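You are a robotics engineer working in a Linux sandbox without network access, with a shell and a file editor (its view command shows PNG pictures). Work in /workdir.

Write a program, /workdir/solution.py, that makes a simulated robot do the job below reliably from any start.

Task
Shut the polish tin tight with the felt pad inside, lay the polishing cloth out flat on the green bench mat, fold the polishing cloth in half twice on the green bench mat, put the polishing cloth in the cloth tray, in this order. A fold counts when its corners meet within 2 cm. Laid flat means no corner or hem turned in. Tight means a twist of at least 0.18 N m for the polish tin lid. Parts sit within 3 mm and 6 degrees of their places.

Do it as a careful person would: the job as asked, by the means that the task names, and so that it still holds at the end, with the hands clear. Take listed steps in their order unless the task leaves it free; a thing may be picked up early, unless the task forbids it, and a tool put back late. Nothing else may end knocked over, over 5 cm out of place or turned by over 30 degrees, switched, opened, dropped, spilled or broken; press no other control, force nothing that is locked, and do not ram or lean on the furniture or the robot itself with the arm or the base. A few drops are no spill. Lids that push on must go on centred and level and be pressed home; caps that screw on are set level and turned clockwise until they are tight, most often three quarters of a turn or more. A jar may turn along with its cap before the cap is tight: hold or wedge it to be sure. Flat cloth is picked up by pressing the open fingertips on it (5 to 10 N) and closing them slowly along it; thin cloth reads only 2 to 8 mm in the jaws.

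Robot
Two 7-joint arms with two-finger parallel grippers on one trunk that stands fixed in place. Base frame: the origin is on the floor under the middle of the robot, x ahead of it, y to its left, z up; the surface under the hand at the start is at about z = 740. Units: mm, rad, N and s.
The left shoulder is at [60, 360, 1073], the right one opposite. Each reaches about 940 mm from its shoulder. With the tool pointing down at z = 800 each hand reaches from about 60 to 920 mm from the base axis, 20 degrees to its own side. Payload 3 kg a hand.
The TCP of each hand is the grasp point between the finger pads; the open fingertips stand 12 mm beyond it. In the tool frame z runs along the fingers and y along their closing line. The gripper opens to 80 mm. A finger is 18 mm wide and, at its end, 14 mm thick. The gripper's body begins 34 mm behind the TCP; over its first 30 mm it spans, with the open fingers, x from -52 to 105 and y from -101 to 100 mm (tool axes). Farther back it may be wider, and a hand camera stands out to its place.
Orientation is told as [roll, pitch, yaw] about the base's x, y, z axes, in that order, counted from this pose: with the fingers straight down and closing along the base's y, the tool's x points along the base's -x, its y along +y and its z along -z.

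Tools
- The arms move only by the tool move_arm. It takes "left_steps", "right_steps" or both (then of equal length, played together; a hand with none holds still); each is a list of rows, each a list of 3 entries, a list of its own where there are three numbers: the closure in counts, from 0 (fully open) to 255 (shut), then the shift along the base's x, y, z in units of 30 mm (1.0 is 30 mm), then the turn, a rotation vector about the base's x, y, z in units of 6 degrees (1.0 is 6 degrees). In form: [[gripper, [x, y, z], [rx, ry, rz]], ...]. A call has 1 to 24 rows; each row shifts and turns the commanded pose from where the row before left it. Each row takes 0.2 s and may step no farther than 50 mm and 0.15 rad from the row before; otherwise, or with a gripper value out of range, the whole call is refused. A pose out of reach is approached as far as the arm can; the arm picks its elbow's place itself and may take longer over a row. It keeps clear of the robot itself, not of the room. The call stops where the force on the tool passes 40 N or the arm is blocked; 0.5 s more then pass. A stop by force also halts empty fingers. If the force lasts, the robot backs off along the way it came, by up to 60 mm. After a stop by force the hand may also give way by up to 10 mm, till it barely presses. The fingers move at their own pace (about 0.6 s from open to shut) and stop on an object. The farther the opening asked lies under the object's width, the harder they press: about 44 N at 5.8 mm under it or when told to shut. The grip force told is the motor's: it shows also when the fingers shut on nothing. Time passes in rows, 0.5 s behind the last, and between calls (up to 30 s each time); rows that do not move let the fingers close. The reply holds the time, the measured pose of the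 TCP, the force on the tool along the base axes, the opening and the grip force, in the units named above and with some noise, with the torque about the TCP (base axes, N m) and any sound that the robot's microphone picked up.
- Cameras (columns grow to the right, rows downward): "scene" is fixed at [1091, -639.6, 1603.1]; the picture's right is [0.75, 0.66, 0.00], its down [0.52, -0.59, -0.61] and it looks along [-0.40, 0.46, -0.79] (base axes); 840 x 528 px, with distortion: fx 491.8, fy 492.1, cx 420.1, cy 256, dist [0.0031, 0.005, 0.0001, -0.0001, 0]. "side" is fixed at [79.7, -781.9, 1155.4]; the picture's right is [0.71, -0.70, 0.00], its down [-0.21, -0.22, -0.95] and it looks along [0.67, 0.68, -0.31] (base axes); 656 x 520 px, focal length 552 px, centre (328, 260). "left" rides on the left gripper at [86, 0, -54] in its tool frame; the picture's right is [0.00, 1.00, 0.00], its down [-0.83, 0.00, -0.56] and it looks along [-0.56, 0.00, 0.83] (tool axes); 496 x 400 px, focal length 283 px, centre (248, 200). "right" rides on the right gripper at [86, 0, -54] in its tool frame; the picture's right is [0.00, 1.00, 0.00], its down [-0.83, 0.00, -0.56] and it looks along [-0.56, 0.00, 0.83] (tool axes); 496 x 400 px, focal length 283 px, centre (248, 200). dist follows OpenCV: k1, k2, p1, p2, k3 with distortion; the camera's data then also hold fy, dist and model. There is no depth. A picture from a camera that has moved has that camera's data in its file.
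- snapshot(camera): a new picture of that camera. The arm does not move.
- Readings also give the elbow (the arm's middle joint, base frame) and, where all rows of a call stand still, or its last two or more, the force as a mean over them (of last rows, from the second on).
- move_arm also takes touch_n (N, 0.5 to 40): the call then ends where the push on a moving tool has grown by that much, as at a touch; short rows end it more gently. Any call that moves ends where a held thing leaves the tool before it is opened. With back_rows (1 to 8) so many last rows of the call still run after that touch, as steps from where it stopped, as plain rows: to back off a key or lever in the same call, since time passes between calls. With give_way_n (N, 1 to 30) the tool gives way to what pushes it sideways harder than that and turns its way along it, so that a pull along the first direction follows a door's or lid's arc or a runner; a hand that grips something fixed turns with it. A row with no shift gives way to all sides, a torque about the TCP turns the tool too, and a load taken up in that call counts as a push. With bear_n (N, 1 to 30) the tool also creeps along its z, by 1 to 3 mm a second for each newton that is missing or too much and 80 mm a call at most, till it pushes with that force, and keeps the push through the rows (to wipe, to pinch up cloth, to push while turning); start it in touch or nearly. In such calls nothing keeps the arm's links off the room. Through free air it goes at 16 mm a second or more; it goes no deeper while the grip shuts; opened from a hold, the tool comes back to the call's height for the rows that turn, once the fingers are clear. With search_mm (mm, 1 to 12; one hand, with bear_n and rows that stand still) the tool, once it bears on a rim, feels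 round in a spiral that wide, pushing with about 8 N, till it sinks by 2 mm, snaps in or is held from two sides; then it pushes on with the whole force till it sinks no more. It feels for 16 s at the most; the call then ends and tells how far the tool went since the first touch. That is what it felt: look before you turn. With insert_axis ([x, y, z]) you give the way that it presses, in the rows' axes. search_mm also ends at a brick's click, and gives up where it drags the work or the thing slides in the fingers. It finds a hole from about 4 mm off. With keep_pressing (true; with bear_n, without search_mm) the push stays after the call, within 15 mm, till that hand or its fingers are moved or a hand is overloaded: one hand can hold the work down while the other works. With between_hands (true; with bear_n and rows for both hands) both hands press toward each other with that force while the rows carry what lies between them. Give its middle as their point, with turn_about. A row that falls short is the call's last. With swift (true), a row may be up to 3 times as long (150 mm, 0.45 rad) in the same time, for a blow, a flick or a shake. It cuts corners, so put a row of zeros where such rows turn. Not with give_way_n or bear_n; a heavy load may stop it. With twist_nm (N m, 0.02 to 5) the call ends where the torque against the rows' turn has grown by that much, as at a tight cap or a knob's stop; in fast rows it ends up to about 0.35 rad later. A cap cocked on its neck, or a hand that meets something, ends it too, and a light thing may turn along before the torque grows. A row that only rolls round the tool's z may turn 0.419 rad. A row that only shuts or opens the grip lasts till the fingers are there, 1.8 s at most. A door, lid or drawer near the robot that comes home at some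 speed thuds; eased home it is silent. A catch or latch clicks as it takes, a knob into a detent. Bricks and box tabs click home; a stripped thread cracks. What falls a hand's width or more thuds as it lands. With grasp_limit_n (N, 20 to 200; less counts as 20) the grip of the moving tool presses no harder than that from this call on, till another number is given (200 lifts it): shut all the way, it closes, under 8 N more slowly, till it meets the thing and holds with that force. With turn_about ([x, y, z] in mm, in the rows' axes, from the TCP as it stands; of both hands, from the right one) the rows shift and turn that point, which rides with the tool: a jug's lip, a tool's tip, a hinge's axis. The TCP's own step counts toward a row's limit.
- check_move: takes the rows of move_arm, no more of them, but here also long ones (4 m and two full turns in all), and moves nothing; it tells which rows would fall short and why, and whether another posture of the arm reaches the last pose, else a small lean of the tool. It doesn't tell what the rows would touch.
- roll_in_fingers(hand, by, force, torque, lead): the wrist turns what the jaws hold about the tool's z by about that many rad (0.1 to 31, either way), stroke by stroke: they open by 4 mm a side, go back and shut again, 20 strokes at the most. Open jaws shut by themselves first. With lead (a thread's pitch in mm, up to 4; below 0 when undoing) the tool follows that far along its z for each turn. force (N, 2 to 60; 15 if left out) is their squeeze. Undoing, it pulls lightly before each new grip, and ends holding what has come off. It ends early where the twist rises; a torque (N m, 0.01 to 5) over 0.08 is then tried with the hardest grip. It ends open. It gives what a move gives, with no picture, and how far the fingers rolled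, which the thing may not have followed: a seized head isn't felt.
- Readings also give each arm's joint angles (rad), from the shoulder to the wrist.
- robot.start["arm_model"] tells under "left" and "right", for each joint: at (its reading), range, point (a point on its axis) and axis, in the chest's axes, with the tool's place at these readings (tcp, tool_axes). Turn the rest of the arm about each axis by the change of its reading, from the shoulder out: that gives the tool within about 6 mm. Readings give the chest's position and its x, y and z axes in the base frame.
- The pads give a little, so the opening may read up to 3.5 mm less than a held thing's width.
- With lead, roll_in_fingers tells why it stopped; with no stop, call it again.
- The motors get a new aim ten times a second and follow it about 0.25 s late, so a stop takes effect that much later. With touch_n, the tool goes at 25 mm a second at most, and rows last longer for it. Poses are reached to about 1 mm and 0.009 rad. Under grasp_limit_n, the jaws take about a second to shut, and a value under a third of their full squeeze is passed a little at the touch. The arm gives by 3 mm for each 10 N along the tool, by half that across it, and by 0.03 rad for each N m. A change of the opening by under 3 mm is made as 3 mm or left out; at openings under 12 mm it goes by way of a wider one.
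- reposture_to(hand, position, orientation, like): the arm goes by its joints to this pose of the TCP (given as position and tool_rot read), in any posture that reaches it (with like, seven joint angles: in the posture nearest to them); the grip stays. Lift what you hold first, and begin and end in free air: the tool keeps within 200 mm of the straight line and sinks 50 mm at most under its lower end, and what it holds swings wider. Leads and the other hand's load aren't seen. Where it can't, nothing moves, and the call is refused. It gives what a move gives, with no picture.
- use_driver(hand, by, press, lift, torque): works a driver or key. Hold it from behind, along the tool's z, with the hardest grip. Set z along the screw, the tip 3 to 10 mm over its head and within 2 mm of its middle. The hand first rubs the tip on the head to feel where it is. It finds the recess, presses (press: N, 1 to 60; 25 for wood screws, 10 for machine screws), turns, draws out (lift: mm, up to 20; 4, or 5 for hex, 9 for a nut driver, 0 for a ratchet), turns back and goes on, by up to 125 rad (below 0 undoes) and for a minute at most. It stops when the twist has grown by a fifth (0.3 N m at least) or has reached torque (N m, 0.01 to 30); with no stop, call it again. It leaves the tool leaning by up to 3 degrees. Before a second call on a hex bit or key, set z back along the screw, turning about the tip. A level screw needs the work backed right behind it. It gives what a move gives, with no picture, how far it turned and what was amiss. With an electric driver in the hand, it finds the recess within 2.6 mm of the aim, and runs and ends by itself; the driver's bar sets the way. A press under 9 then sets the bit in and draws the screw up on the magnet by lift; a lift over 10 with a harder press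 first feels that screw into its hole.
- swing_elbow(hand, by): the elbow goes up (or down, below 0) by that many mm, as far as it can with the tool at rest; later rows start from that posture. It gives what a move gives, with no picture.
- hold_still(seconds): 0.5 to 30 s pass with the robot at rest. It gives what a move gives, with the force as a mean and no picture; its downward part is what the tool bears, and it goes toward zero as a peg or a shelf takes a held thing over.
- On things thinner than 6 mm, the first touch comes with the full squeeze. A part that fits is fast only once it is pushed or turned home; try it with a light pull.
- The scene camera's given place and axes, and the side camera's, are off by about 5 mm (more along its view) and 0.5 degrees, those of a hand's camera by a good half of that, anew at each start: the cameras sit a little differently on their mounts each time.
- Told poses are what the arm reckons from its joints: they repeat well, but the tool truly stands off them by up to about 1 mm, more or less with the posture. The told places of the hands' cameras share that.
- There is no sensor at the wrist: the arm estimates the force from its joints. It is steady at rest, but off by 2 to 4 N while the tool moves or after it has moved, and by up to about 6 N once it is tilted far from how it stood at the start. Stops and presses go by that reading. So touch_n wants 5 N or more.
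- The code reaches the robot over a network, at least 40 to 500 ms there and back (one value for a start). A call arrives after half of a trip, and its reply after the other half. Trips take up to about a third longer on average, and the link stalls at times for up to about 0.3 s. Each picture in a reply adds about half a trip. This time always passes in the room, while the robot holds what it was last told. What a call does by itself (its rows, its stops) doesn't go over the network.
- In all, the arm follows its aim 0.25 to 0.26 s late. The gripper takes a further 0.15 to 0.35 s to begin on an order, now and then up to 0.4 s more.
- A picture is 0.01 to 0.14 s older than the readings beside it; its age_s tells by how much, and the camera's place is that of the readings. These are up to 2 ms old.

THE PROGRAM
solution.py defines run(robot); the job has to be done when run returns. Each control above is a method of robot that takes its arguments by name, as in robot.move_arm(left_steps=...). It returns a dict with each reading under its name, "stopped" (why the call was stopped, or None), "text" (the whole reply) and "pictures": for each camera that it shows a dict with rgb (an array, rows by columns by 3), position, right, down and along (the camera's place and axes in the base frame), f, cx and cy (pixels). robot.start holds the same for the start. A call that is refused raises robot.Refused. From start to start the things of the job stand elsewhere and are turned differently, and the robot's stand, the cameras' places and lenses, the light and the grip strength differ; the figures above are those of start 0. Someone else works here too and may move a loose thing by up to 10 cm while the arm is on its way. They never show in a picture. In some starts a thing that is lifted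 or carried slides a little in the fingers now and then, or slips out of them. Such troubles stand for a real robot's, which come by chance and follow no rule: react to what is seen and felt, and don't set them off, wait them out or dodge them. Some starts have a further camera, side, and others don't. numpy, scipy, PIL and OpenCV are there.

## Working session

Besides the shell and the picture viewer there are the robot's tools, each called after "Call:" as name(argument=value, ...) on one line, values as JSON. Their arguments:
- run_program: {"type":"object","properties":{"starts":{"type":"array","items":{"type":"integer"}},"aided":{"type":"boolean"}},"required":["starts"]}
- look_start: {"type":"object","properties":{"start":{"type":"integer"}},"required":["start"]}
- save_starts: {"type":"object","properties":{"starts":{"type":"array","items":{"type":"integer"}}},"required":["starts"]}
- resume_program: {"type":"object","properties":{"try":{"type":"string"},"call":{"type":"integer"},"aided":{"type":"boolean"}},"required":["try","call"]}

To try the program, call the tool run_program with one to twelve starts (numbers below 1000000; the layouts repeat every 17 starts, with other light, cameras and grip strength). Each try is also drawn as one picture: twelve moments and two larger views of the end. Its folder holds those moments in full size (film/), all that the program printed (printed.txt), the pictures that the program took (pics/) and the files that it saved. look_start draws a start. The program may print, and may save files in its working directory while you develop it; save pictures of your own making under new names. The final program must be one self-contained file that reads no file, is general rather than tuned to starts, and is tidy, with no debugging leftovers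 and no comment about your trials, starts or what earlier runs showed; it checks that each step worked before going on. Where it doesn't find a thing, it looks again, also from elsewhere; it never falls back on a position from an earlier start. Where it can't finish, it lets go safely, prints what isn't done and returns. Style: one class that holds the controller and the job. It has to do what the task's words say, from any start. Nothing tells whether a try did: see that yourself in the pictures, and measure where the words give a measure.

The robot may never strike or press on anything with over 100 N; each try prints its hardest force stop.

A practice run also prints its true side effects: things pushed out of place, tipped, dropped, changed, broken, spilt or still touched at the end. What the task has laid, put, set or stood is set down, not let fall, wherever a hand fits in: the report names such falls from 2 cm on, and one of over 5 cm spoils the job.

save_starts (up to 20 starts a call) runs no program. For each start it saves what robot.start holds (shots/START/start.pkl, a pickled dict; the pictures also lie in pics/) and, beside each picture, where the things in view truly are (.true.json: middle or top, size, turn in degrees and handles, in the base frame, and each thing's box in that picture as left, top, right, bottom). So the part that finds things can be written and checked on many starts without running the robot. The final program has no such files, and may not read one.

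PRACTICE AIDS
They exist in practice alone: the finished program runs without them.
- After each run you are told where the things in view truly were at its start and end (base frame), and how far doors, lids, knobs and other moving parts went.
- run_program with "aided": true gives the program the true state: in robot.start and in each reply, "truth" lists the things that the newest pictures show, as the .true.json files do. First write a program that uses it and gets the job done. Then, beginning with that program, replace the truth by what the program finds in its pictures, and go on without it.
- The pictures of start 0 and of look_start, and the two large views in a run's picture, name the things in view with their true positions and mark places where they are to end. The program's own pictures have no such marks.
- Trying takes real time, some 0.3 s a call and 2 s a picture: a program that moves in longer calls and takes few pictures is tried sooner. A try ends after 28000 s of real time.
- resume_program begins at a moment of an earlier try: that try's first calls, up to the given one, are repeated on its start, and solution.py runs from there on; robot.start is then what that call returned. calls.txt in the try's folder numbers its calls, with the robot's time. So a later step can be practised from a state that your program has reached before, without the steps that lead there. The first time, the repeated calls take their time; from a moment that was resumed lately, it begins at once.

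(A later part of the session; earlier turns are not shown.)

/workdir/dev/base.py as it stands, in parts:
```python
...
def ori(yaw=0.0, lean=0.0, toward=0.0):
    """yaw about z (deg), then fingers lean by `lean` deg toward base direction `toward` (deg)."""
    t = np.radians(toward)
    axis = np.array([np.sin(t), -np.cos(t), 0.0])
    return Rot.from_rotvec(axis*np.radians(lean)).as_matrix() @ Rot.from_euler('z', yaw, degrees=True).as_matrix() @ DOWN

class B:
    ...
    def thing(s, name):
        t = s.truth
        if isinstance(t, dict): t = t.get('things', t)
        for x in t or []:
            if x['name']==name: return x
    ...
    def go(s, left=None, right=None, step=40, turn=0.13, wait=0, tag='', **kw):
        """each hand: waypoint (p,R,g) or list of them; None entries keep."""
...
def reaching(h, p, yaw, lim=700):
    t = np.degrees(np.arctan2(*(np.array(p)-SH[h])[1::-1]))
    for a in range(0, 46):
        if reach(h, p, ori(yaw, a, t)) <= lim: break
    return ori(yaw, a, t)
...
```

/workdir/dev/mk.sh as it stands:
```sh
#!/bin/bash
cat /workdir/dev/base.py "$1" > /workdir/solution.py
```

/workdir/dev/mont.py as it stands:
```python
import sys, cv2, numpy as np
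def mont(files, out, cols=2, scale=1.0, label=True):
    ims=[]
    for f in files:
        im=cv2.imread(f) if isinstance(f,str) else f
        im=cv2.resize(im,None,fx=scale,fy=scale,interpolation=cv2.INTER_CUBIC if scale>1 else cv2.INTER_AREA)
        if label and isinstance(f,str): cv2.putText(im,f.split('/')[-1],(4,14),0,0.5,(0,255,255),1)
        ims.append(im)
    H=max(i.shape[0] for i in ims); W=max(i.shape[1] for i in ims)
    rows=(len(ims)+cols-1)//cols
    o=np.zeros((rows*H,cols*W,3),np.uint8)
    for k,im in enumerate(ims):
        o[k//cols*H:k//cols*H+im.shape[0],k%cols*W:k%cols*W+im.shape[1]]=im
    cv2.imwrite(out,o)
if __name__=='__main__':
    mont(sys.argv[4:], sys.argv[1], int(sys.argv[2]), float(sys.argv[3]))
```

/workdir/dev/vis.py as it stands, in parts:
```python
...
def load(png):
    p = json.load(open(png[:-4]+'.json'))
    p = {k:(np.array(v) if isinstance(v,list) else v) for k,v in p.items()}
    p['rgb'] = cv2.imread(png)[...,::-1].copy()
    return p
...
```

View /workdir/v/m.png

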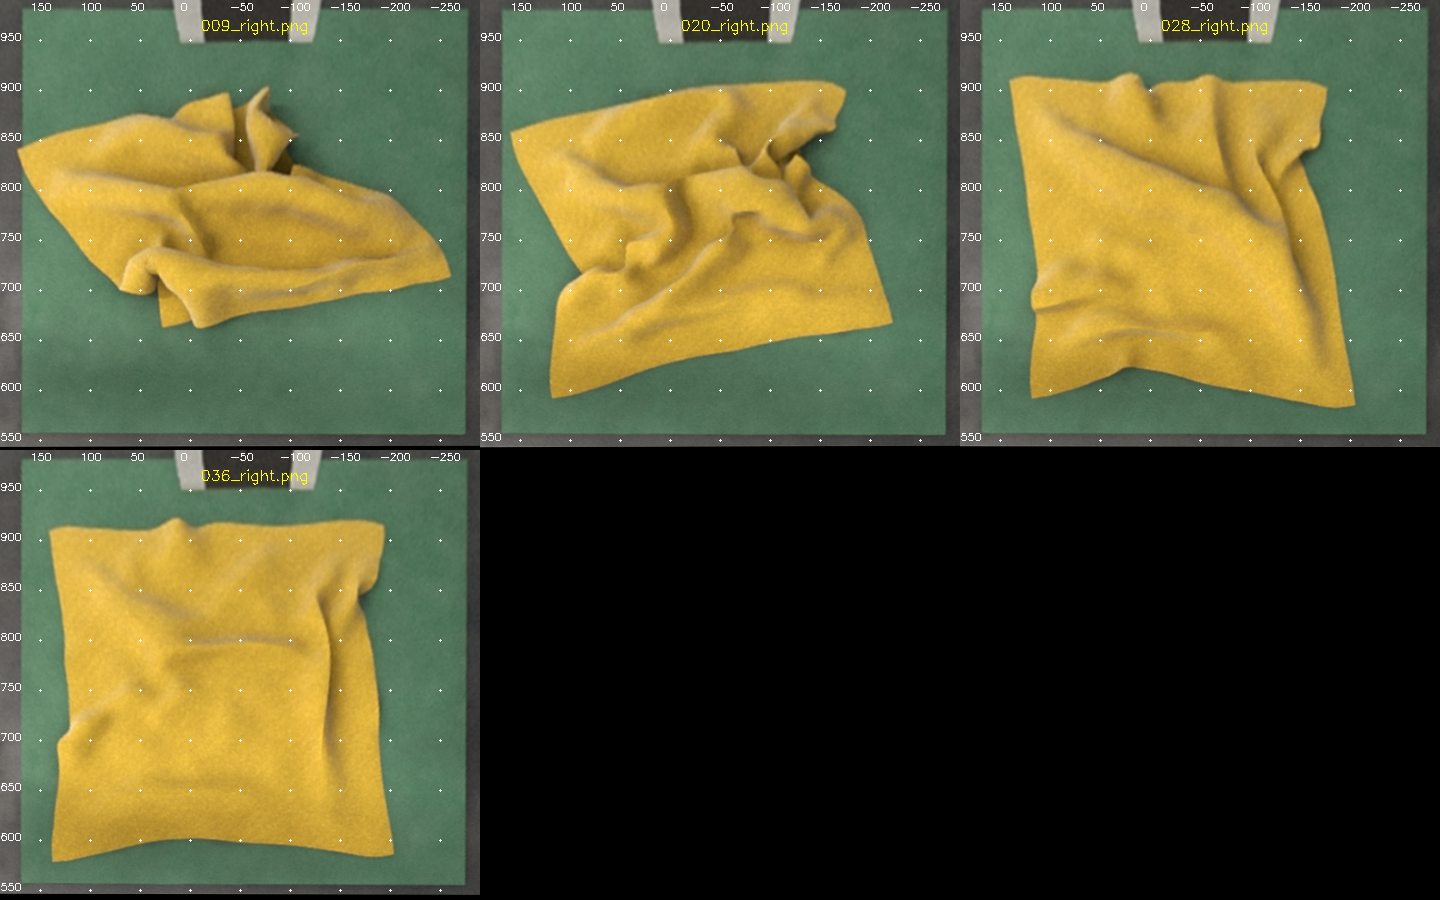

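```bash
cd /workdir/dev; python - <<'E'
import cv2, numpy as np
from mont import mont
ims=[]
for s,h in ((0,'left'),(3,'right'),(7,'left'),(11,'right')):
    im=cv2.imread(f'../shots/{s}/pics/000_{h}.png')
    ims.append(cv2.resize(im[100:290,40:456],None,fx=2,fy=2,interpolation=cv2.INTER_CUBIC))
mont(ims,'../v/m.png',2)
E
cat ../shots/0/pics/000_left.json
```

```text
{"position": [540.8, 258.0, 1112.2], "right": [-0.0004, 1.0, 0.0003], "down": [0.8264, 0.0002, 0.563], "along": [0.563, 0.0005, -0.8264], "f": 283.1, "cx": 248.0, "cy": 200.0, "age_s": 0.026}
```

View /workdir/v/m.png

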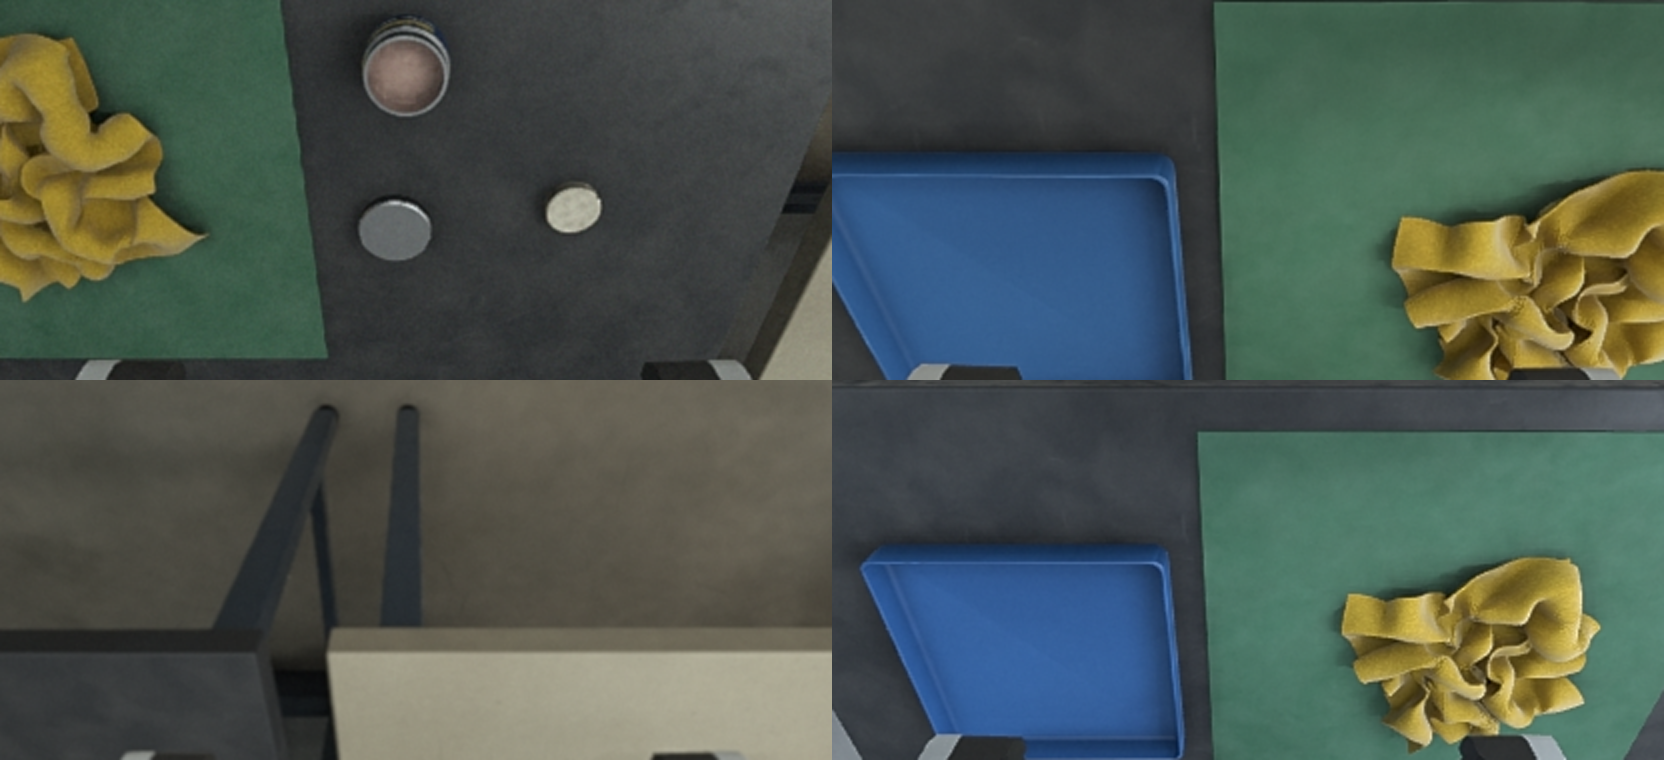

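View /workdir/shots/0/pics/000_left.png

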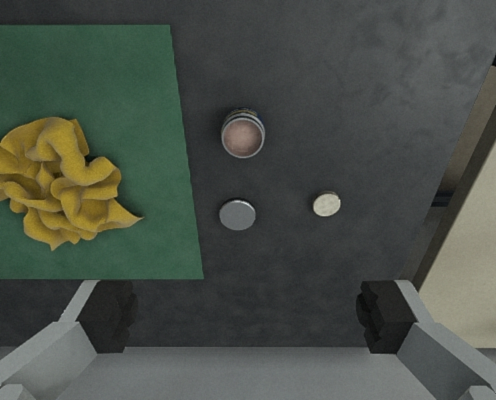

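```bash
cd /workdir/dev; python - <<'E'
import cv2, numpy as np
from mont import mont
ims=[]
for s,h in ((0,'left'),(3,'right'),(7,'left'),(11,'right')):
    im=cv2.imread(f'../shots/{s}/pics/000_{h}.png')
    for x0 in (40,336):
        c=cv2.resize(im[260:380,x0:x0+120],None,fx=3.5,fy=3.5,interpolation=cv2.INTER_CUBIC)
        for u in range(0,120,20):
            cv2.putText(c,str(x0+u),(int(u*3.5),10),0,0.35,(0,255,255)); cv2.putText(c,str(260+u),(0,int(u*3.5)+4),0,0.35,(0,255,255))
            for v in range(0,120,20): cv2.circle(c,(int(u*3.5+1.25),int(v*3.5+1.25)),1,(0,0,255),-1)
        ims.append(c)
mont(ims,'../v/m.png',4)
import pickle
for s in range(17):
    d=pickle.load(open(f'../shots/{s}/start.pkl','rb'))
    print(s,d['left_position'],d['left_tool_rot'],d['left_grip_width'],d['right_position'],d['right_tool_rot'],d['right_grip_width'],d['chest position'] if 'chest position' in d else '', list(d['pictures']))
print(d.keys())
E
```

```text
0 [626.5, 258.3, 1059.7] [0.0, -0.002, 0.004] 80.0 [622.1, -230.8, 1048.9] [0.0, -0.002, 0.0] 80.0 [0.1, -0.2, 1073.0] ['scene', 'right', 'left', 'side']
1 [553.2, 209.6, 1054.5] [0.0, 0.002, -0.002] 80.2 [519.2, -245.3, 1087.5] [0.0, 0.0, 0.0] 80.2 [0.1, 0.1, 1073.0] ['scene', 'right', 'left', 'side']
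2 [450.1, 256.5, 1092.2] [0.0, 0.0, 0.0] 80.0 [524.0, -209.5, 1014.1] [0.0, 0.0, 0.0] 80.0 [0.2, 0.3, 1073.0] ['scene', 'right', 'left', 'side']
3 [595.1, 238.2, 990.7] [0.0, 0.002, 0.002] 80.0 [551.2, -246.9, 1005.2] [0.0, 0.0, 0.0] 80.0 [-0.0, 0.2, 1073.1] ['scene', 'right', 'left', 'side']
4 [565.1, 245.2, 1035.6] [0.001, -0.002, -0.001] 80.2 [608.9, -254.4, 1086.7] [0.0, 0.0, 0.0] 80.2 [0.1, 0.1, 1072.9] ['scene', 'right', 'left', 'side']
5 [537.1, 255.2, 1035.8] [-0.002, 0.0, 0.002] 79.9 [584.1, -259.0, 1051.9] [0.0, 0.0, 0.002] 79.9 [0.0, -0.2, 1072.9] ['scene', 'right', 'left', 'side']
6 [613.3, 326.1, 1089.2] [0.0, -0.002, 0.0] 79.9 [542.2, -149.2, 1015.9] [0.0, 0.0, 0.002] 79.9 [0.1, -0.1, 1073.0] ['scene', 'right', 'left', 'side']
7 [347.2, 666.1, 986.0] [0.0, 0.0, 0.0] 80.0 [591.5, -159.0, 1026.8] [0.0, 0.002, 0.0] 80.0 [0.2, 0.2, 1073.0] ['scene', 'right', 'left', 'side']
8 [553.4, 317.9, 985.8] [0.0, 0.0, 0.0] 80.1 [593.7, -261.9, 1070.9] [0.0, -0.002, 0.002] 80.1 [0.1, 0.0, 1072.9] ['scene', 'right', 'left', 'side']
9 [436.9, 748.3, 999.5] [0.001, 0.0, 0.002] 80.0 [635.2, -220.7, 1003.4] [-0.002, -0.002, 0.002] 80.0 [-0.1, 0.2, 1073.1] ['scene', 'right', 'left', 'side']
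10 [581.0, 224.9, 1083.2] [0.0, 0.0, 0.0] 80.2 [610.6, -223.9, 1084.7] [0.0, 0.0, 0.0] 80.2 [-0.0, 0.0, 1072.9] ['scene', 'right', 'left', 'side']
11 [569.9, 225.5, 1091.6] [0.0, 0.0, 0.0] 80.0 [502.5, -235.0, 1078.4] [-0.002, 0.0, 0.0] 80.0 [0.1, -0.0, 1073.1] ['scene', 'right', 'left', 'side']
12 [599.8, 297.8, 1084.2] [0.0, 0.0, 0.0] 80.0 [543.4, -251.8, 1078.2] [0.002, 0.0, 0.002] 80.0 [0.1, -0.2, 1072.9] ['scene', 'right', 'left', 'side']
13 [638.3, 243.1, 1052.8] [0.0, 0.0, 0.002] 80.1 [554.8, -245.8, 989.8] [0.0, -0.001, 0.0] 80.1 [-0.0, -0.0, 1073.0] ['scene', 'right', 'left', 'side']
14 [562.8, 306.3, 1039.9] [0.0, 0.0, 0.0] 80.0 [542.7, -173.1, 1070.7] [0.002, -0.002, 0.002] 80.0 [0.0, -0.1, 1073.1] ['scene', 'right', 'left', 'side']
15 [574.0, 266.6, 1024.1] [0.0, 0.0, 0.002] 79.9 [577.9, -156.1, 1048.1] [0.0, -0.002, 0.002] 79.9 [-0.1, -0.1, 1073.1] ['scene', 'right', 'left', 'side']
16 [573.1, 261.8, 995.0] [0.002, -0.002, 0.0] 79.9 [662.3, -212.8, 1021.6] [0.0, 0.0, 0.0] 79.9 [0.1, -0.0, 1073.1] ['scene', 'right', 'left', 'side']
dict_keys(['stopped', 'text', 'time', 'left_position', 'left_tool_rot', 'left_force', 'left_moment', 'left_grip_width', 'left_finger_force', 'left_joint angles', 'left_elbow', 'right_position', 'right_tool_rot', 'right_force', 'right_moment', 'right_grip_width', 'right_finger_force', 'right_joint angles', 'right_elbow', 'chest position', 'chest axes', 'pictures', 'arm_model'])
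```

View /workdir/v/m.png

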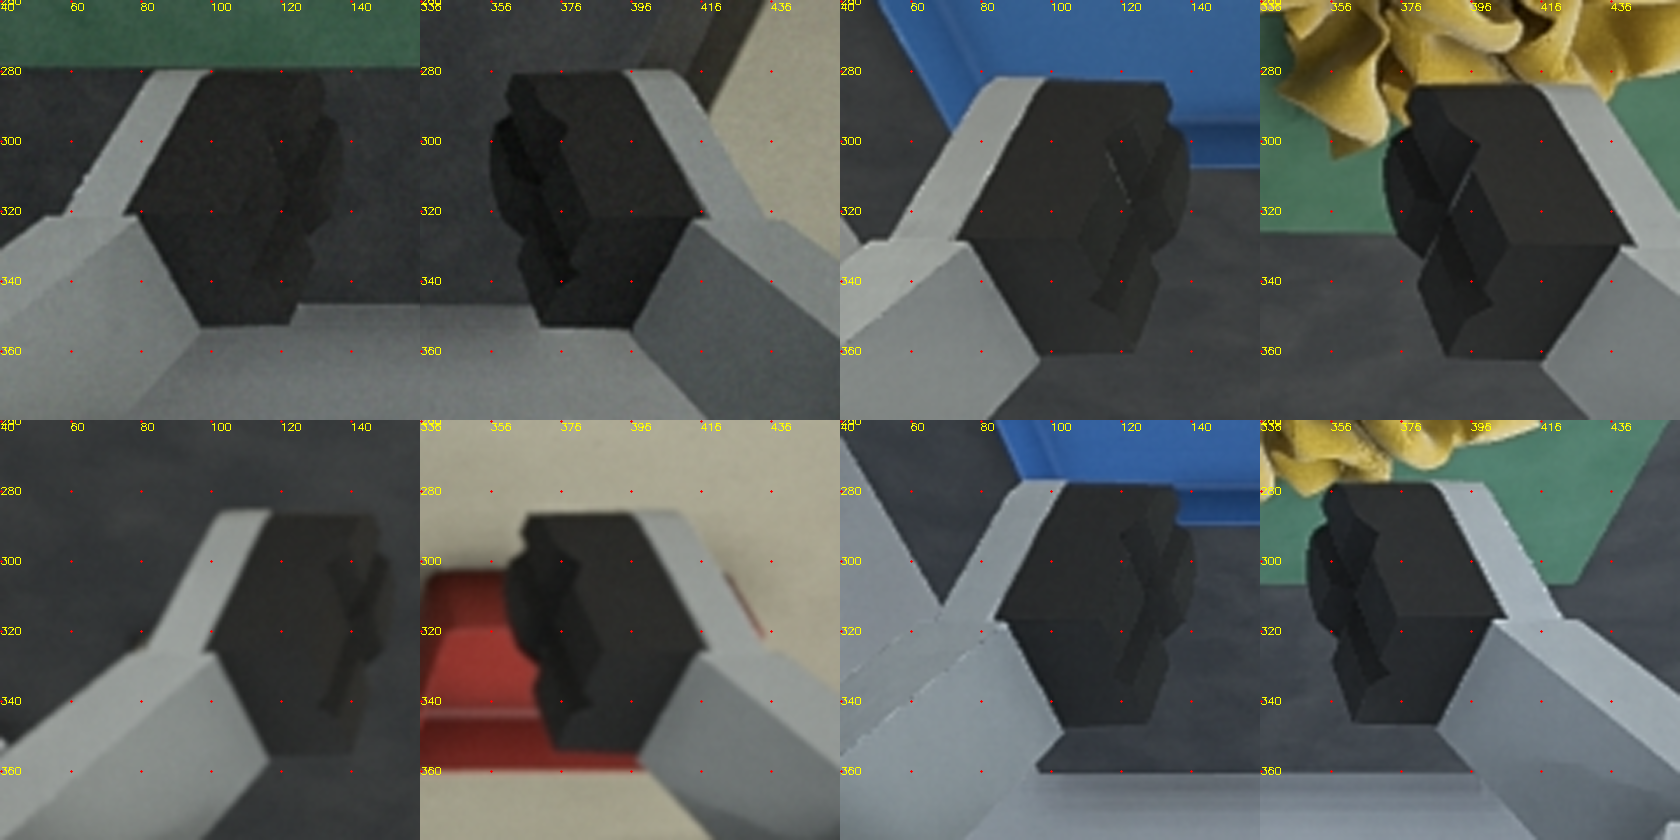

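```bash
cd /workdir/dev; cat > e44.py <<'E'
def run(robot):
    b = B(robot); b.quiet=True
    def snap(cam, tag):
        p=b.snap(cam)
        pickle.dump(dict(pic=p, truth=b.truth, last={k:v for k,v in b.last.items() if k!='pictures'}), open(f'{tag}.pkl','wb'))
    pickle.dump(robot.start, open('start.pkl','wb'))
    b.go(left=([690,290,1000],ori(0,-10),0), right=([640,-260,1000],ori(0,0),0), step=48)
    snap('left','survey')
    T={n:np.array(b.thing(n)['centre']) for n in ('polish tin','felt pad','polish tin lid')}
    for n,tag in (('felt pad','pad'),('polish tin lid','lid'),('polish tin','tin')):
        p=np.array([*T[n][:2],T[n][2]+(20 if tag=='tin' else 6)+70]); R=reaching('left',p,0)
        b.go(left=(p,R,0),step=48); snap('left',tag)
    b.go(left=([620,330,950],ori(),None), right=([690,-50,1040],ori(0,-10),None), step=48)
    snap('right','over')
    print(time.time(), time.time()-b.t0)
E
./mk.sh e44.py
```

```text
(no output)
```

Call:
run_program(starts=[0,1,2,3,4,5,6,7,8,9,10,11], aided=true)

```text
start 0: the program ran to its end; ended at 11 s after 10 calls; force stops 0; side effects: none; picture: runs/053_start0/film.png
truly, at the start (base frame, mm): polish tin middle [675.0, 250.0, 760.0], turned -78.0 degrees; felt pad middle [795.0, 379.0, 746.0], turned -65.0 degrees; polish tin lid middle [816.0, 239.0, 746.0], turned -101.0 degrees; polishing cloth middle [765.0, -29.0, 759.0], its own corners [[660.0, 30.0, 745.0], [696.0, -147.0, 745.0], [853.0, -97.0, 745.0], [822.0, 87.0, 745.0]], 33% lying open; green bench mat top [765.0, -50.0, 744.0], turned -90.0 degrees; cloth tray top [765.0, -415.0, 744.0], turned -90.0 degrees; cloth tray middle [765.0, -415.0, 755.0], turned -90.0 degrees
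truly, at the end (base frame, mm): polish tin middle [675.0, 250.0, 760.0], turned -78.0 degrees; felt pad middle [795.0, 379.0, 746.0], turned -65.0 degrees; polish tin lid middle [816.0, 239.0, 746.0], turned -101.0 degrees; polishing cloth middle [765.0, -29.0, 759.0], its own corners [[660.0, 30.0, 745.0], [696.0, -147.0, 745.0], [853.0, -97.0, 745.0], [822.0, 87.0, 745.0]], 33% lying open; green bench mat top [765.0, -50.0, 744.0], turned -90.0 degrees; cloth tray top [765.0, -415.0, 744.0], turned -90.0 degrees
1798190711.931817 7.399645566940308

start 1: the program ran to its end; ended at 10 s after 10 calls; force stops 0; side effects: none; picture: runs/053_start1/film.png
truly, at the start (base frame, mm): polish tin middle [687.0, 235.0, 760.0], turned -112.0 degrees; felt pad middle [807.0, 321.0, 746.0], turned -122.0 degrees; polish tin lid middle [805.0, 237.0, 746.0], turned -76.0 degrees; polishing cloth middle [765.0, -29.0, 759.0], its own corners [[660.0, 30.0, 745.0], [696.0, -147.0, 745.0], [853.0, -96.0, 745.0], [822.0, 88.0, 745.0]], 33% lying open; green bench mat top [765.0, -50.0, 744.0], turned -90.0 degrees; cloth tray top [765.0, -415.0, 744.0], turned -90.0 degrees
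truly, at the end (base frame, mm): polish tin middle [687.0, 235.0, 760.0], turned -112.0 degrees; felt pad middle [807.0, 321.0, 746.0], turned -122.0 degrees; polish tin lid middle [805.0, 237.0, 746.0], turned -76.0 degrees; polishing cloth middle [765.0, -29.0, 759.0], its own corners [[660.0, 30.0, 745.0], [696.0, -147.0, 745.0], [853.0, -96.0, 745.0], [822.0, 88.0, 745.0]], 33% lying open; green bench mat top [765.0, -50.0, 744.0], turned -90.0 degrees; cloth tray top [765.0, -415.0, 744.0], turned -90.0 degrees
1798190684.8036609 10.59270715713501

start 2: the program ran to its end; ended at 10 s after 10 calls; force stops 0; side effects: none; picture: runs/053_start2/film.png
truly, at the start (base frame, mm): polish tin middle [633.0, 241.0, 760.0], turned -107.0 degrees; felt pad middle [719.0, 248.0, 746.0], turned -114.0 degrees; polish tin lid middle [827.0, 230.0, 746.0], turned -102.0 degrees; polishing cloth middle [765.0, -29.0, 759.0], its own corners [[660.0, 30.0, 745.0], [696.0, -147.0, 745.0], [853.0, -96.0, 745.0], [822.0, 88.0, 745.0]], 33% lying open; green bench mat top [765.0, -50.0, 744.0], turned -90.0 degrees; cloth tray top [765.0, -415.0, 744.0], turned -90.0 degrees; cloth tray middle [765.0, -415.0, 755.0], turned -90.0 degrees
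truly, at the end (base frame, mm): polish tin middle [633.0, 241.0, 760.0], turned -107.0 degrees; felt pad middle [719.0, 248.0, 746.0], turned -114.0 degrees; polish tin lid middle [827.0, 230.0, 746.0], turned -102.0 degrees; polishing cloth middle [765.0, -29.0, 759.0], its own corners [[660.0, 30.0, 745.0], [696.0, -147.0, 745.0], [853.0, -96.0, 745.0], [822.0, 88.0, 745.0]], 33% lying open; green bench mat top [765.0, -50.0, 744.0], turned -90.0 degrees; cloth tray top [765.0, -415.0, 744.0], turned -90.0 degrees
1798190680.110153 8.773481607437134

start 3: the program ran to its end; ended at 9 s after 10 calls; force stops 0; side effects: none; picture: runs/053_start3/film.png
truly, at the start (base frame, mm): polish tin middle [674.0, 214.0, 760.0], turned -89.0 degrees; felt pad middle [747.0, 285.0, 746.0], turned -83.0 degrees; polish tin lid middle [827.0, 219.0, 746.0], turned -91.0 degrees; polishing cloth middle [765.0, -29.0, 759.0], its own corners [[660.0, 30.0, 745.0], [696.0, -147.0, 745.0], [853.0, -96.0, 745.0], [822.0, 88.0, 745.0]], 33% lying open; green bench mat top [765.0, -50.0, 744.0], turned -90.0 degrees; cloth tray top [765.0, -415.0, 744.0], turned -90.0 degrees; cloth tray middle [765.0, -415.0, 755.0], turned -90.0 degrees
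truly, at the end (base frame, mm): polish tin middle [674.0, 214.0, 760.0], turned -89.0 degrees; felt pad middle [747.0, 285.0, 746.0], turned -83.0 degrees; polish tin lid middle [827.0, 219.0, 746.0], turned -91.0 degrees; polishing cloth middle [765.0, -29.0, 759.0], its own corners [[660.0, 30.0, 745.0], [696.0, -147.0, 745.0], [853.0, -96.0, 745.0], [822.0, 88.0, 745.0]], 33% lying open; green bench mat top [765.0, -50.0, 744.0], turned -90.0 degrees; cloth tray top [765.0, -415.0, 744.0], turned -90.0 degrees
1798190706.9861438 8.524713277816772

start 4: the program ran to its end; ended at 10 s after 10 calls; force stops 0; side effects: none; picture: runs/053_start4/film.png
truly, at the start (base frame, mm): polish tin middle [658.0, 248.0, 760.0], turned -102.0 degrees; felt pad middle [732.0, 352.0, 746.0], turned -63.0 degrees; polish tin lid middle [756.0, 230.0, 746.0], turned -118.0 degrees; polishing cloth middle [765.0, -29.0, 759.0], its own corners [[660.0, 30.0, 745.0], [696.0, -147.0, 745.0], [853.0, -96.0, 745.0], [822.0, 88.0, 745.0]], 33% lying open; green bench mat top [765.0, -50.0, 744.0], turned -90.0 degrees; cloth tray top [765.0, -415.0, 744.0], turned -90.0 degrees; cloth tray middle [765.0, -415.0, 755.0], turned -90.0 degrees
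truly, at the end (base frame, mm): polish tin middle [658.0, 248.0, 760.0], turned -102.0 degrees; felt pad middle [732.0, 352.0, 746.0], turned -63.0 degrees; polish tin lid middle [756.0, 230.0, 746.0], turned -118.0 degrees; polishing cloth middle [765.0, -29.0, 759.0], its own corners [[660.0, 30.0, 745.0], [696.0, -147.0, 745.0], [853.0, -96.0, 745.0], [822.0, 88.0, 745.0]], 33% lying open; green bench mat top [765.0, -50.0, 744.0], turned -90.0 degrees; cloth tray top [765.0, -415.0, 744.0], turned -90.0 degrees
1798190682.2845657 8.153087139129639

start 5: the program ran to its end; ended at 15 s after 10 calls; force stops 0; side effects: none; picture: runs/053_start5/film.png
truly, at the start (base frame, mm): polish tin middle [634.0, 258.0, 760.0], turned -80.0 degrees; felt pad middle [857.0, 350.0, 746.0], turned -60.0 degrees; polish tin lid middle [848.0, 232.0, 746.0], turned -92.0 degrees; polishing cloth middle [765.0, -29.0, 759.0], its own corners [[660.0, 30.0, 745.0], [696.0, -147.0, 745.0], [853.0, -96.0, 745.0], [822.0, 88.0, 745.0]], 33% lying open; green bench mat top [765.0, -50.0, 744.0], turned -90.0 degrees; cloth tray top [765.0, -415.0, 744.0], turned -90.0 degrees; cloth tray middle [765.0, -415.0, 755.0], turned -90.0 degrees
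truly, at the end (base frame, mm): polish tin middle [634.0, 258.0, 760.0], turned -80.0 degrees; felt pad middle [857.0, 350.0, 746.0], turned -60.0 degrees; polish tin lid middle [848.0, 232.0, 746.0], turned -92.0 degrees; polishing cloth middle [765.0, -29.0, 759.0], its own corners [[660.0, 30.0, 745.0], [696.0, -147.0, 745.0], [853.0, -96.0, 745.0], [822.0, 88.0, 745.0]], 33% lying open; green bench mat top [765.0, -50.0, 744.0], turned -90.0 degrees; cloth tray top [765.0, -415.0, 744.0], turned -90.0 degrees
1798190680.4873254 11.326663970947266

start 6: the program ran to its end; ended at 11 s after 10 calls; force stops 0; side effects: none; picture: runs/053_start6/film.png
truly, at the start (base frame, mm): polish tin middle [665.0, 236.0, 760.0], turned -109.0 degrees; felt pad middle [769.0, 316.0, 746.0], turned -82.0 degrees; polish tin lid middle [804.0, 225.0, 746.0], turned -89.0 degrees; polishing cloth middle [765.0, -29.0, 759.0], its own corners [[660.0, 30.0, 745.0], [696.0, -147.0, 745.0], [853.0, -96.0, 745.0], [822.0, 88.0, 745.0]], 33% lying open; green bench mat top [765.0, -50.0, 744.0], turned -90.0 degrees; cloth tray top [765.0, -415.0, 744.0], turned -90.0 degrees; cloth tray middle [765.0, -415.0, 755.0], turned -90.0 degrees
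truly, at the end (base frame, mm): polish tin middle [665.0, 236.0, 760.0], turned -109.0 degrees; felt pad middle [769.0, 316.0, 746.0], turned -82.0 degrees; polish tin lid middle [804.0, 225.0, 746.0], turned -89.0 degrees; polishing cloth middle [765.0, -29.0, 759.0], its own corners [[660.0, 30.0, 745.0], [696.0, -147.0, 745.0], [853.0, -96.0, 745.0], [822.0, 88.0, 745.0]], 33% lying open; green bench mat top [765.0, -50.0, 744.0], turned -90.0 degrees; cloth tray top [765.0, -415.0, 744.0], turned -90.0 degrees
1798190698.4073403 8.221217632293701

start 7: the program ran to its end; ended at 14 s after 10 calls; force stops 0; side effects: none; picture: runs/053_start7/film.png
truly, at the start (base frame, mm): polish tin middle [677.0, 254.0, 760.0], turned -60.0 degrees; felt pad middle [742.0, 377.0, 746.0], turned -62.0 degrees; polish tin lid middle [825.0, 229.0, 746.0], turned -93.0 degrees; polishing cloth middle [765.0, -29.0, 759.0], its own corners [[660.0, 30.0, 745.0], [696.0, -147.0, 745.0], [853.0, -96.0, 745.0], [822.0, 88.0, 745.0]], 33% lying open; green bench mat top [765.0, -50.0, 744.0], turned -90.0 degrees; cloth tray top [765.0, -415.0, 744.0], turned -90.0 degrees; cloth tray middle [765.0, -415.0, 755.0], turned -90.0 degrees
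truly, at the end (base frame, mm): polish tin middle [677.0, 254.0, 760.0], turned -60.0 degrees; felt pad middle [742.0, 377.0, 746.0], turned -62.0 degrees; polish tin lid middle [825.0, 229.0, 746.0], turned -93.0 degrees; polishing cloth middle [765.0, -29.0, 759.0], its own corners [[660.0, 30.0, 745.0], [696.0, -147.0, 745.0], [853.0, -96.0, 745.0], [822.0, 88.0, 745.0]], 33% lying open; green bench mat top [765.0, -50.0, 744.0], turned -90.0 degrees; cloth tray top [765.0, -415.0, 744.0], turned -90.0 degrees
1798190708.2861369 9.086068630218506

start 8: the program ran to its end; ended at 9 s after 10 calls; force stops 0; side effects: none; picture: runs/053_start8/film.png
truly, at the start (base frame, mm): polish tin middle [643.0, 227.0, 760.0], turned -96.0 degrees; felt pad middle [763.0, 354.0, 746.0], turned -60.0 degrees; polish tin lid middle [762.0, 238.0, 746.0], turned -73.0 degrees; polishing cloth middle [765.0, -29.0, 759.0], its own corners [[660.0, 30.0, 745.0], [696.0, -147.0, 745.0], [853.0, -96.0, 745.0], [822.0, 88.0, 745.0]], 33% lying open; green bench mat top [765.0, -50.0, 744.0], turned -90.0 degrees; cloth tray top [765.0, -415.0, 744.0], turned -90.0 degrees; cloth tray middle [765.0, -415.0, 755.0], turned -90.0 degrees
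truly, at the end (base frame, mm): polish tin middle [643.0, 227.0, 760.0], turned -96.0 degrees; felt pad middle [763.0, 354.0, 746.0], turned -60.0 degrees; polish tin lid middle [762.0, 238.0, 746.0], turned -73.0 degrees; polishing cloth middle [765.0, -29.0, 759.0], its own corners [[660.0, 30.0, 745.0], [696.0, -147.0, 745.0], [853.0, -96.0, 745.0], [822.0, 88.0, 745.0]], 33% lying open; green bench mat top [765.0, -50.0, 744.0], turned -90.0 degrees; cloth tray top [765.0, -415.0, 744.0], turned -90.0 degrees
1798190700.7590172 7.536653280258179

start 9: the program ran to its end; ended at 10 s after 10 calls; force stops 0; side effects: none; picture: runs/053_start9/film.png
truly, at the start (base frame, mm): polish tin middle [662.0, 237.0, 760.0], turned -115.0 degrees; felt pad middle [740.0, 241.0, 746.0], turned -95.0 degrees; polish tin lid middle [840.0, 257.0, 746.0], turned -87.0 degrees; polishing cloth middle [765.0, -29.0, 759.0], its own corners [[660.0, 30.0, 745.0], [696.0, -147.0, 745.0], [853.0, -96.0, 745.0], [822.0, 88.0, 745.0]], 33% lying open; green bench mat top [765.0, -50.0, 744.0], turned -90.0 degrees; cloth tray top [765.0, -415.0, 744.0], turned -90.0 degrees; cloth tray middle [765.0, -415.0, 755.0], turned -90.0 degrees; scrap tray middle [735.0, 890.0, 757.0], turned -90.0 degrees
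truly, at the end (base frame, mm): polish tin middle [662.0, 237.0, 760.0], turned -115.0 degrees; felt pad middle [740.0, 241.0, 746.0], turned -95.0 degrees; polish tin lid middle [840.0, 257.0, 746.0], turned -87.0 degrees; polishing cloth middle [765.0, -29.0, 759.0], its own corners [[660.0, 30.0, 745.0], [696.0, -147.0, 745.0], [853.0, -96.0, 745.0], [822.0, 88.0, 745.0]], 33% lying open; green bench mat top [765.0, -50.0, 744.0], turned -90.0 degrees; cloth tray top [765.0, -415.0, 744.0], turned -90.0 degrees
1798190683.2385168 9.68718409538269

start 10: the program ran to its end; ended at 10 s after 10 calls; force stops 0; side effects: none; picture: runs/053_start10/film.png
truly, at the start (base frame, mm): polish tin middle [641.0, 261.0, 760.0], turned -126.0 degrees; felt pad middle [688.0, 371.0, 746.0], turned -117.0 degrees; polish tin lid middle [797.0, 219.0, 746.0], turned -83.0 degrees; polishing cloth middle [765.0, -29.0, 759.0], its own corners [[660.0, 30.0, 745.0], [696.0, -147.0, 745.0], [853.0, -96.0, 745.0], [822.0, 88.0, 745.0]], 33% lying open; green bench mat top [765.0, -50.0, 744.0], turned -90.0 degrees; cloth tray top [765.0, -415.0, 744.0], turned -90.0 degrees; cloth tray middle [765.0, -415.0, 755.0], turned -90.0 degrees
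truly, at the end (base frame, mm): polish tin middle [641.0, 261.0, 760.0], turned -126.0 degrees; felt pad middle [688.0, 371.0, 746.0], turned -117.0 degrees; polish tin lid middle [797.0, 219.0, 746.0], turned -83.0 degrees; polishing cloth middle [765.0, -29.0, 759.0], its own corners [[660.0, 30.0, 745.0], [696.0, -147.0, 745.0], [853.0, -96.0, 745.0], [822.0, 88.0, 745.0]], 33% lying open; green bench mat top [765.0, -50.0, 744.0], turned -90.0 degrees; cloth tray top [765.0, -415.0, 744.0], turned -90.0 degrees
1798190706.60025 10.134904146194458

start 11: the program ran to its end; ended at 12 s after 10 calls; force stops 0; side effects: none; picture: runs/053_start11/film.png
truly, at the start (base frame, mm): polish tin middle [745.0, 230.0, 760.0], turned -119.0 degrees; felt pad middle [833.0, 360.0, 746.0], turned -63.0 degrees; polish tin lid middle [849.0, 232.0, 746.0], turned -77.0 degrees; polishing cloth middle [765.0, -29.0, 759.0], its own corners [[660.0, 30.0, 745.0], [696.0, -147.0, 745.0], [853.0, -97.0, 745.0], [822.0, 87.0, 745.0]], 33% lying open; green bench mat top [765.0, -50.0, 744.0], turned -90.0 degrees; cloth tray top [765.0, -415.0, 744.0], turned -90.0 degrees
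truly, at the end (base frame, mm): polish tin middle [745.0, 230.0, 760.0], turned -119.0 degrees; felt pad middle [833.0, 360.0, 746.0], turned -63.0 degrees; polish tin lid middle [849.0, 232.0, 746.0], turned -77.0 degrees; polishing cloth middle [765.0, -29.0, 759.0], its own corners [[660.0, 30.0, 745.0], [696.0, -147.0, 745.0], [853.0, -97.0, 745.0], [822.0, 87.0, 745.0]], 33% lying open; green bench mat top [765.0, -50.0, 744.0], turned -90.0 degrees; cloth tray top [765.0, -415.0, 744.0], turned -90.0 degrees
1798190684.4505923 11.364647150039673
```

```bash
cd /workdir/runs; ls | tail -12; ls 053*; tail -n1 05[3-9]*/printed.txt 06*/printed.txt
```

```text
053_start0
053_start1
053_start10
053_start11
053_start2
053_start3
053_start4
053_start5
053_start6
053_start7
053_start8
053_start9
053_start0:
calls.txt
film
film.png
lid.pkl
over.pkl
pad.pkl
pics
printed.txt
solution.py
start.pkl
survey.pkl
tin.pkl

053_start1:
calls.txt
film
film.png
lid.pkl
over.pkl
pad.pkl
pics
printed.txt
solution.py
start.pkl
survey.pkl
tin.pkl

053_start10:
calls.txt
film
film.png
lid.pkl
over.pkl
pad.pkl
pics
printed.txt
solution.py
start.pkl
survey.pkl
tin.pkl

053_start11:
calls.txt
film
film.png
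lid.pkl
over.pkl
pad.pkl
pics
printed.txt
solution.py
start.pkl
survey.pkl
tin.pkl

053_start2:
calls.txt
film
film.png
lid.pkl
over.pkl
pad.pkl
pics
printed.txt
solution.py
start.pkl
survey.pkl
tin.pkl

053_start3:
calls.txt
film
film.png
lid.pkl
over.pkl
pad.pkl
pics
printed.txt
solution.py
start.pkl
survey.pkl
tin.pkl

053_start4:
calls.txt
film
film.png
lid.pkl
over.pkl
pad.pkl
pics
printed.txt
solution.py
start.pkl
survey.pkl
tin.pkl

053_start5:
calls.txt
film
film.png
lid.pkl
over.pkl
pad.pkl
pics
printed.txt
solution.py
start.pkl
survey.pkl
tin.pkl

053_start6:
calls.txt
film
film.png
lid.pkl
over.pkl
pad.pkl
pics
printed.txt
solution.py
start.pkl
survey.pkl
tin.pkl

053_start7:
calls.txt
film
film.png
lid.pkl
over.pkl
pad.pkl
pics
printed.txt
solution.py
start.pkl
survey.pkl
tin.pkl

053_start8:
calls.txt
film
film.png
lid.pkl
over.pkl
pad.pkl
pics
printed.txt
solution.py
start.pkl
survey.pkl
tin.pkl

053_start9:
calls.txt
film
film.png
lid.pkl
over.pkl
pad.pkl
pics
printed.txt
solution.py
start.pkl
survey.pkl
tin.pkl
==> 053_start0/printed.txt <==
1798190711.931817 7.399645566940308

==> 053_start1/printed.txt <==
1798190684.8036609 10.59270715713501

==> 053_start10/printed.txt <==
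1798190706.60025 10.134904146194458

==> 053_start11/printed.txt <==
1798190684.4505923 11.364647150039673

==> 053_start2/printed.txt <==
1798190680.110153 8.773481607437134

==> 053_start3/printed.txt <==
1798190706.9861438 8.524713277816772

==> 053_start4/printed.txt <==
1798190682.2845657 8.153087139129639

==> 053_start5/printed.txt <==
1798190680.4873254 11.326663970947266

==> 053_start6/printed.txt <==
1798190698.4073403 8.221217632293701

==> 053_start7/printed.txt <==
1798190708.2861369 9.086068630218506

==> 053_start8/printed.txt <==
1798190700.7590172 7.536653280258179

==> 053_start9/printed.txt <==
1798190683.2385168 9.68718409538269tail: cannot open '06*/printed.txt' for reading: No such file or directory
```

```bash
cd /workdir/dev; python - <<'E'
import cv2, numpy as np, pickle
from mont import mont
ims=[]
for s in range(12):
    for t in ('survey','pad','lid','tin'):
        d=pickle.load(open(f'../runs/053_start{s}/{t}.pkl','rb'))
        im=d['pic']['rgb'][...,::-1]
        if t=='survey': im=cv2.resize(im[40:340,100:400],(150,150),interpolation=cv2.INTER_AREA)
        else: im=im[80:230,173:323]
        ims.append(im.copy())
mont(ims,'../v/m.png',8,1.3)
E
```

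```text
(no output)
```

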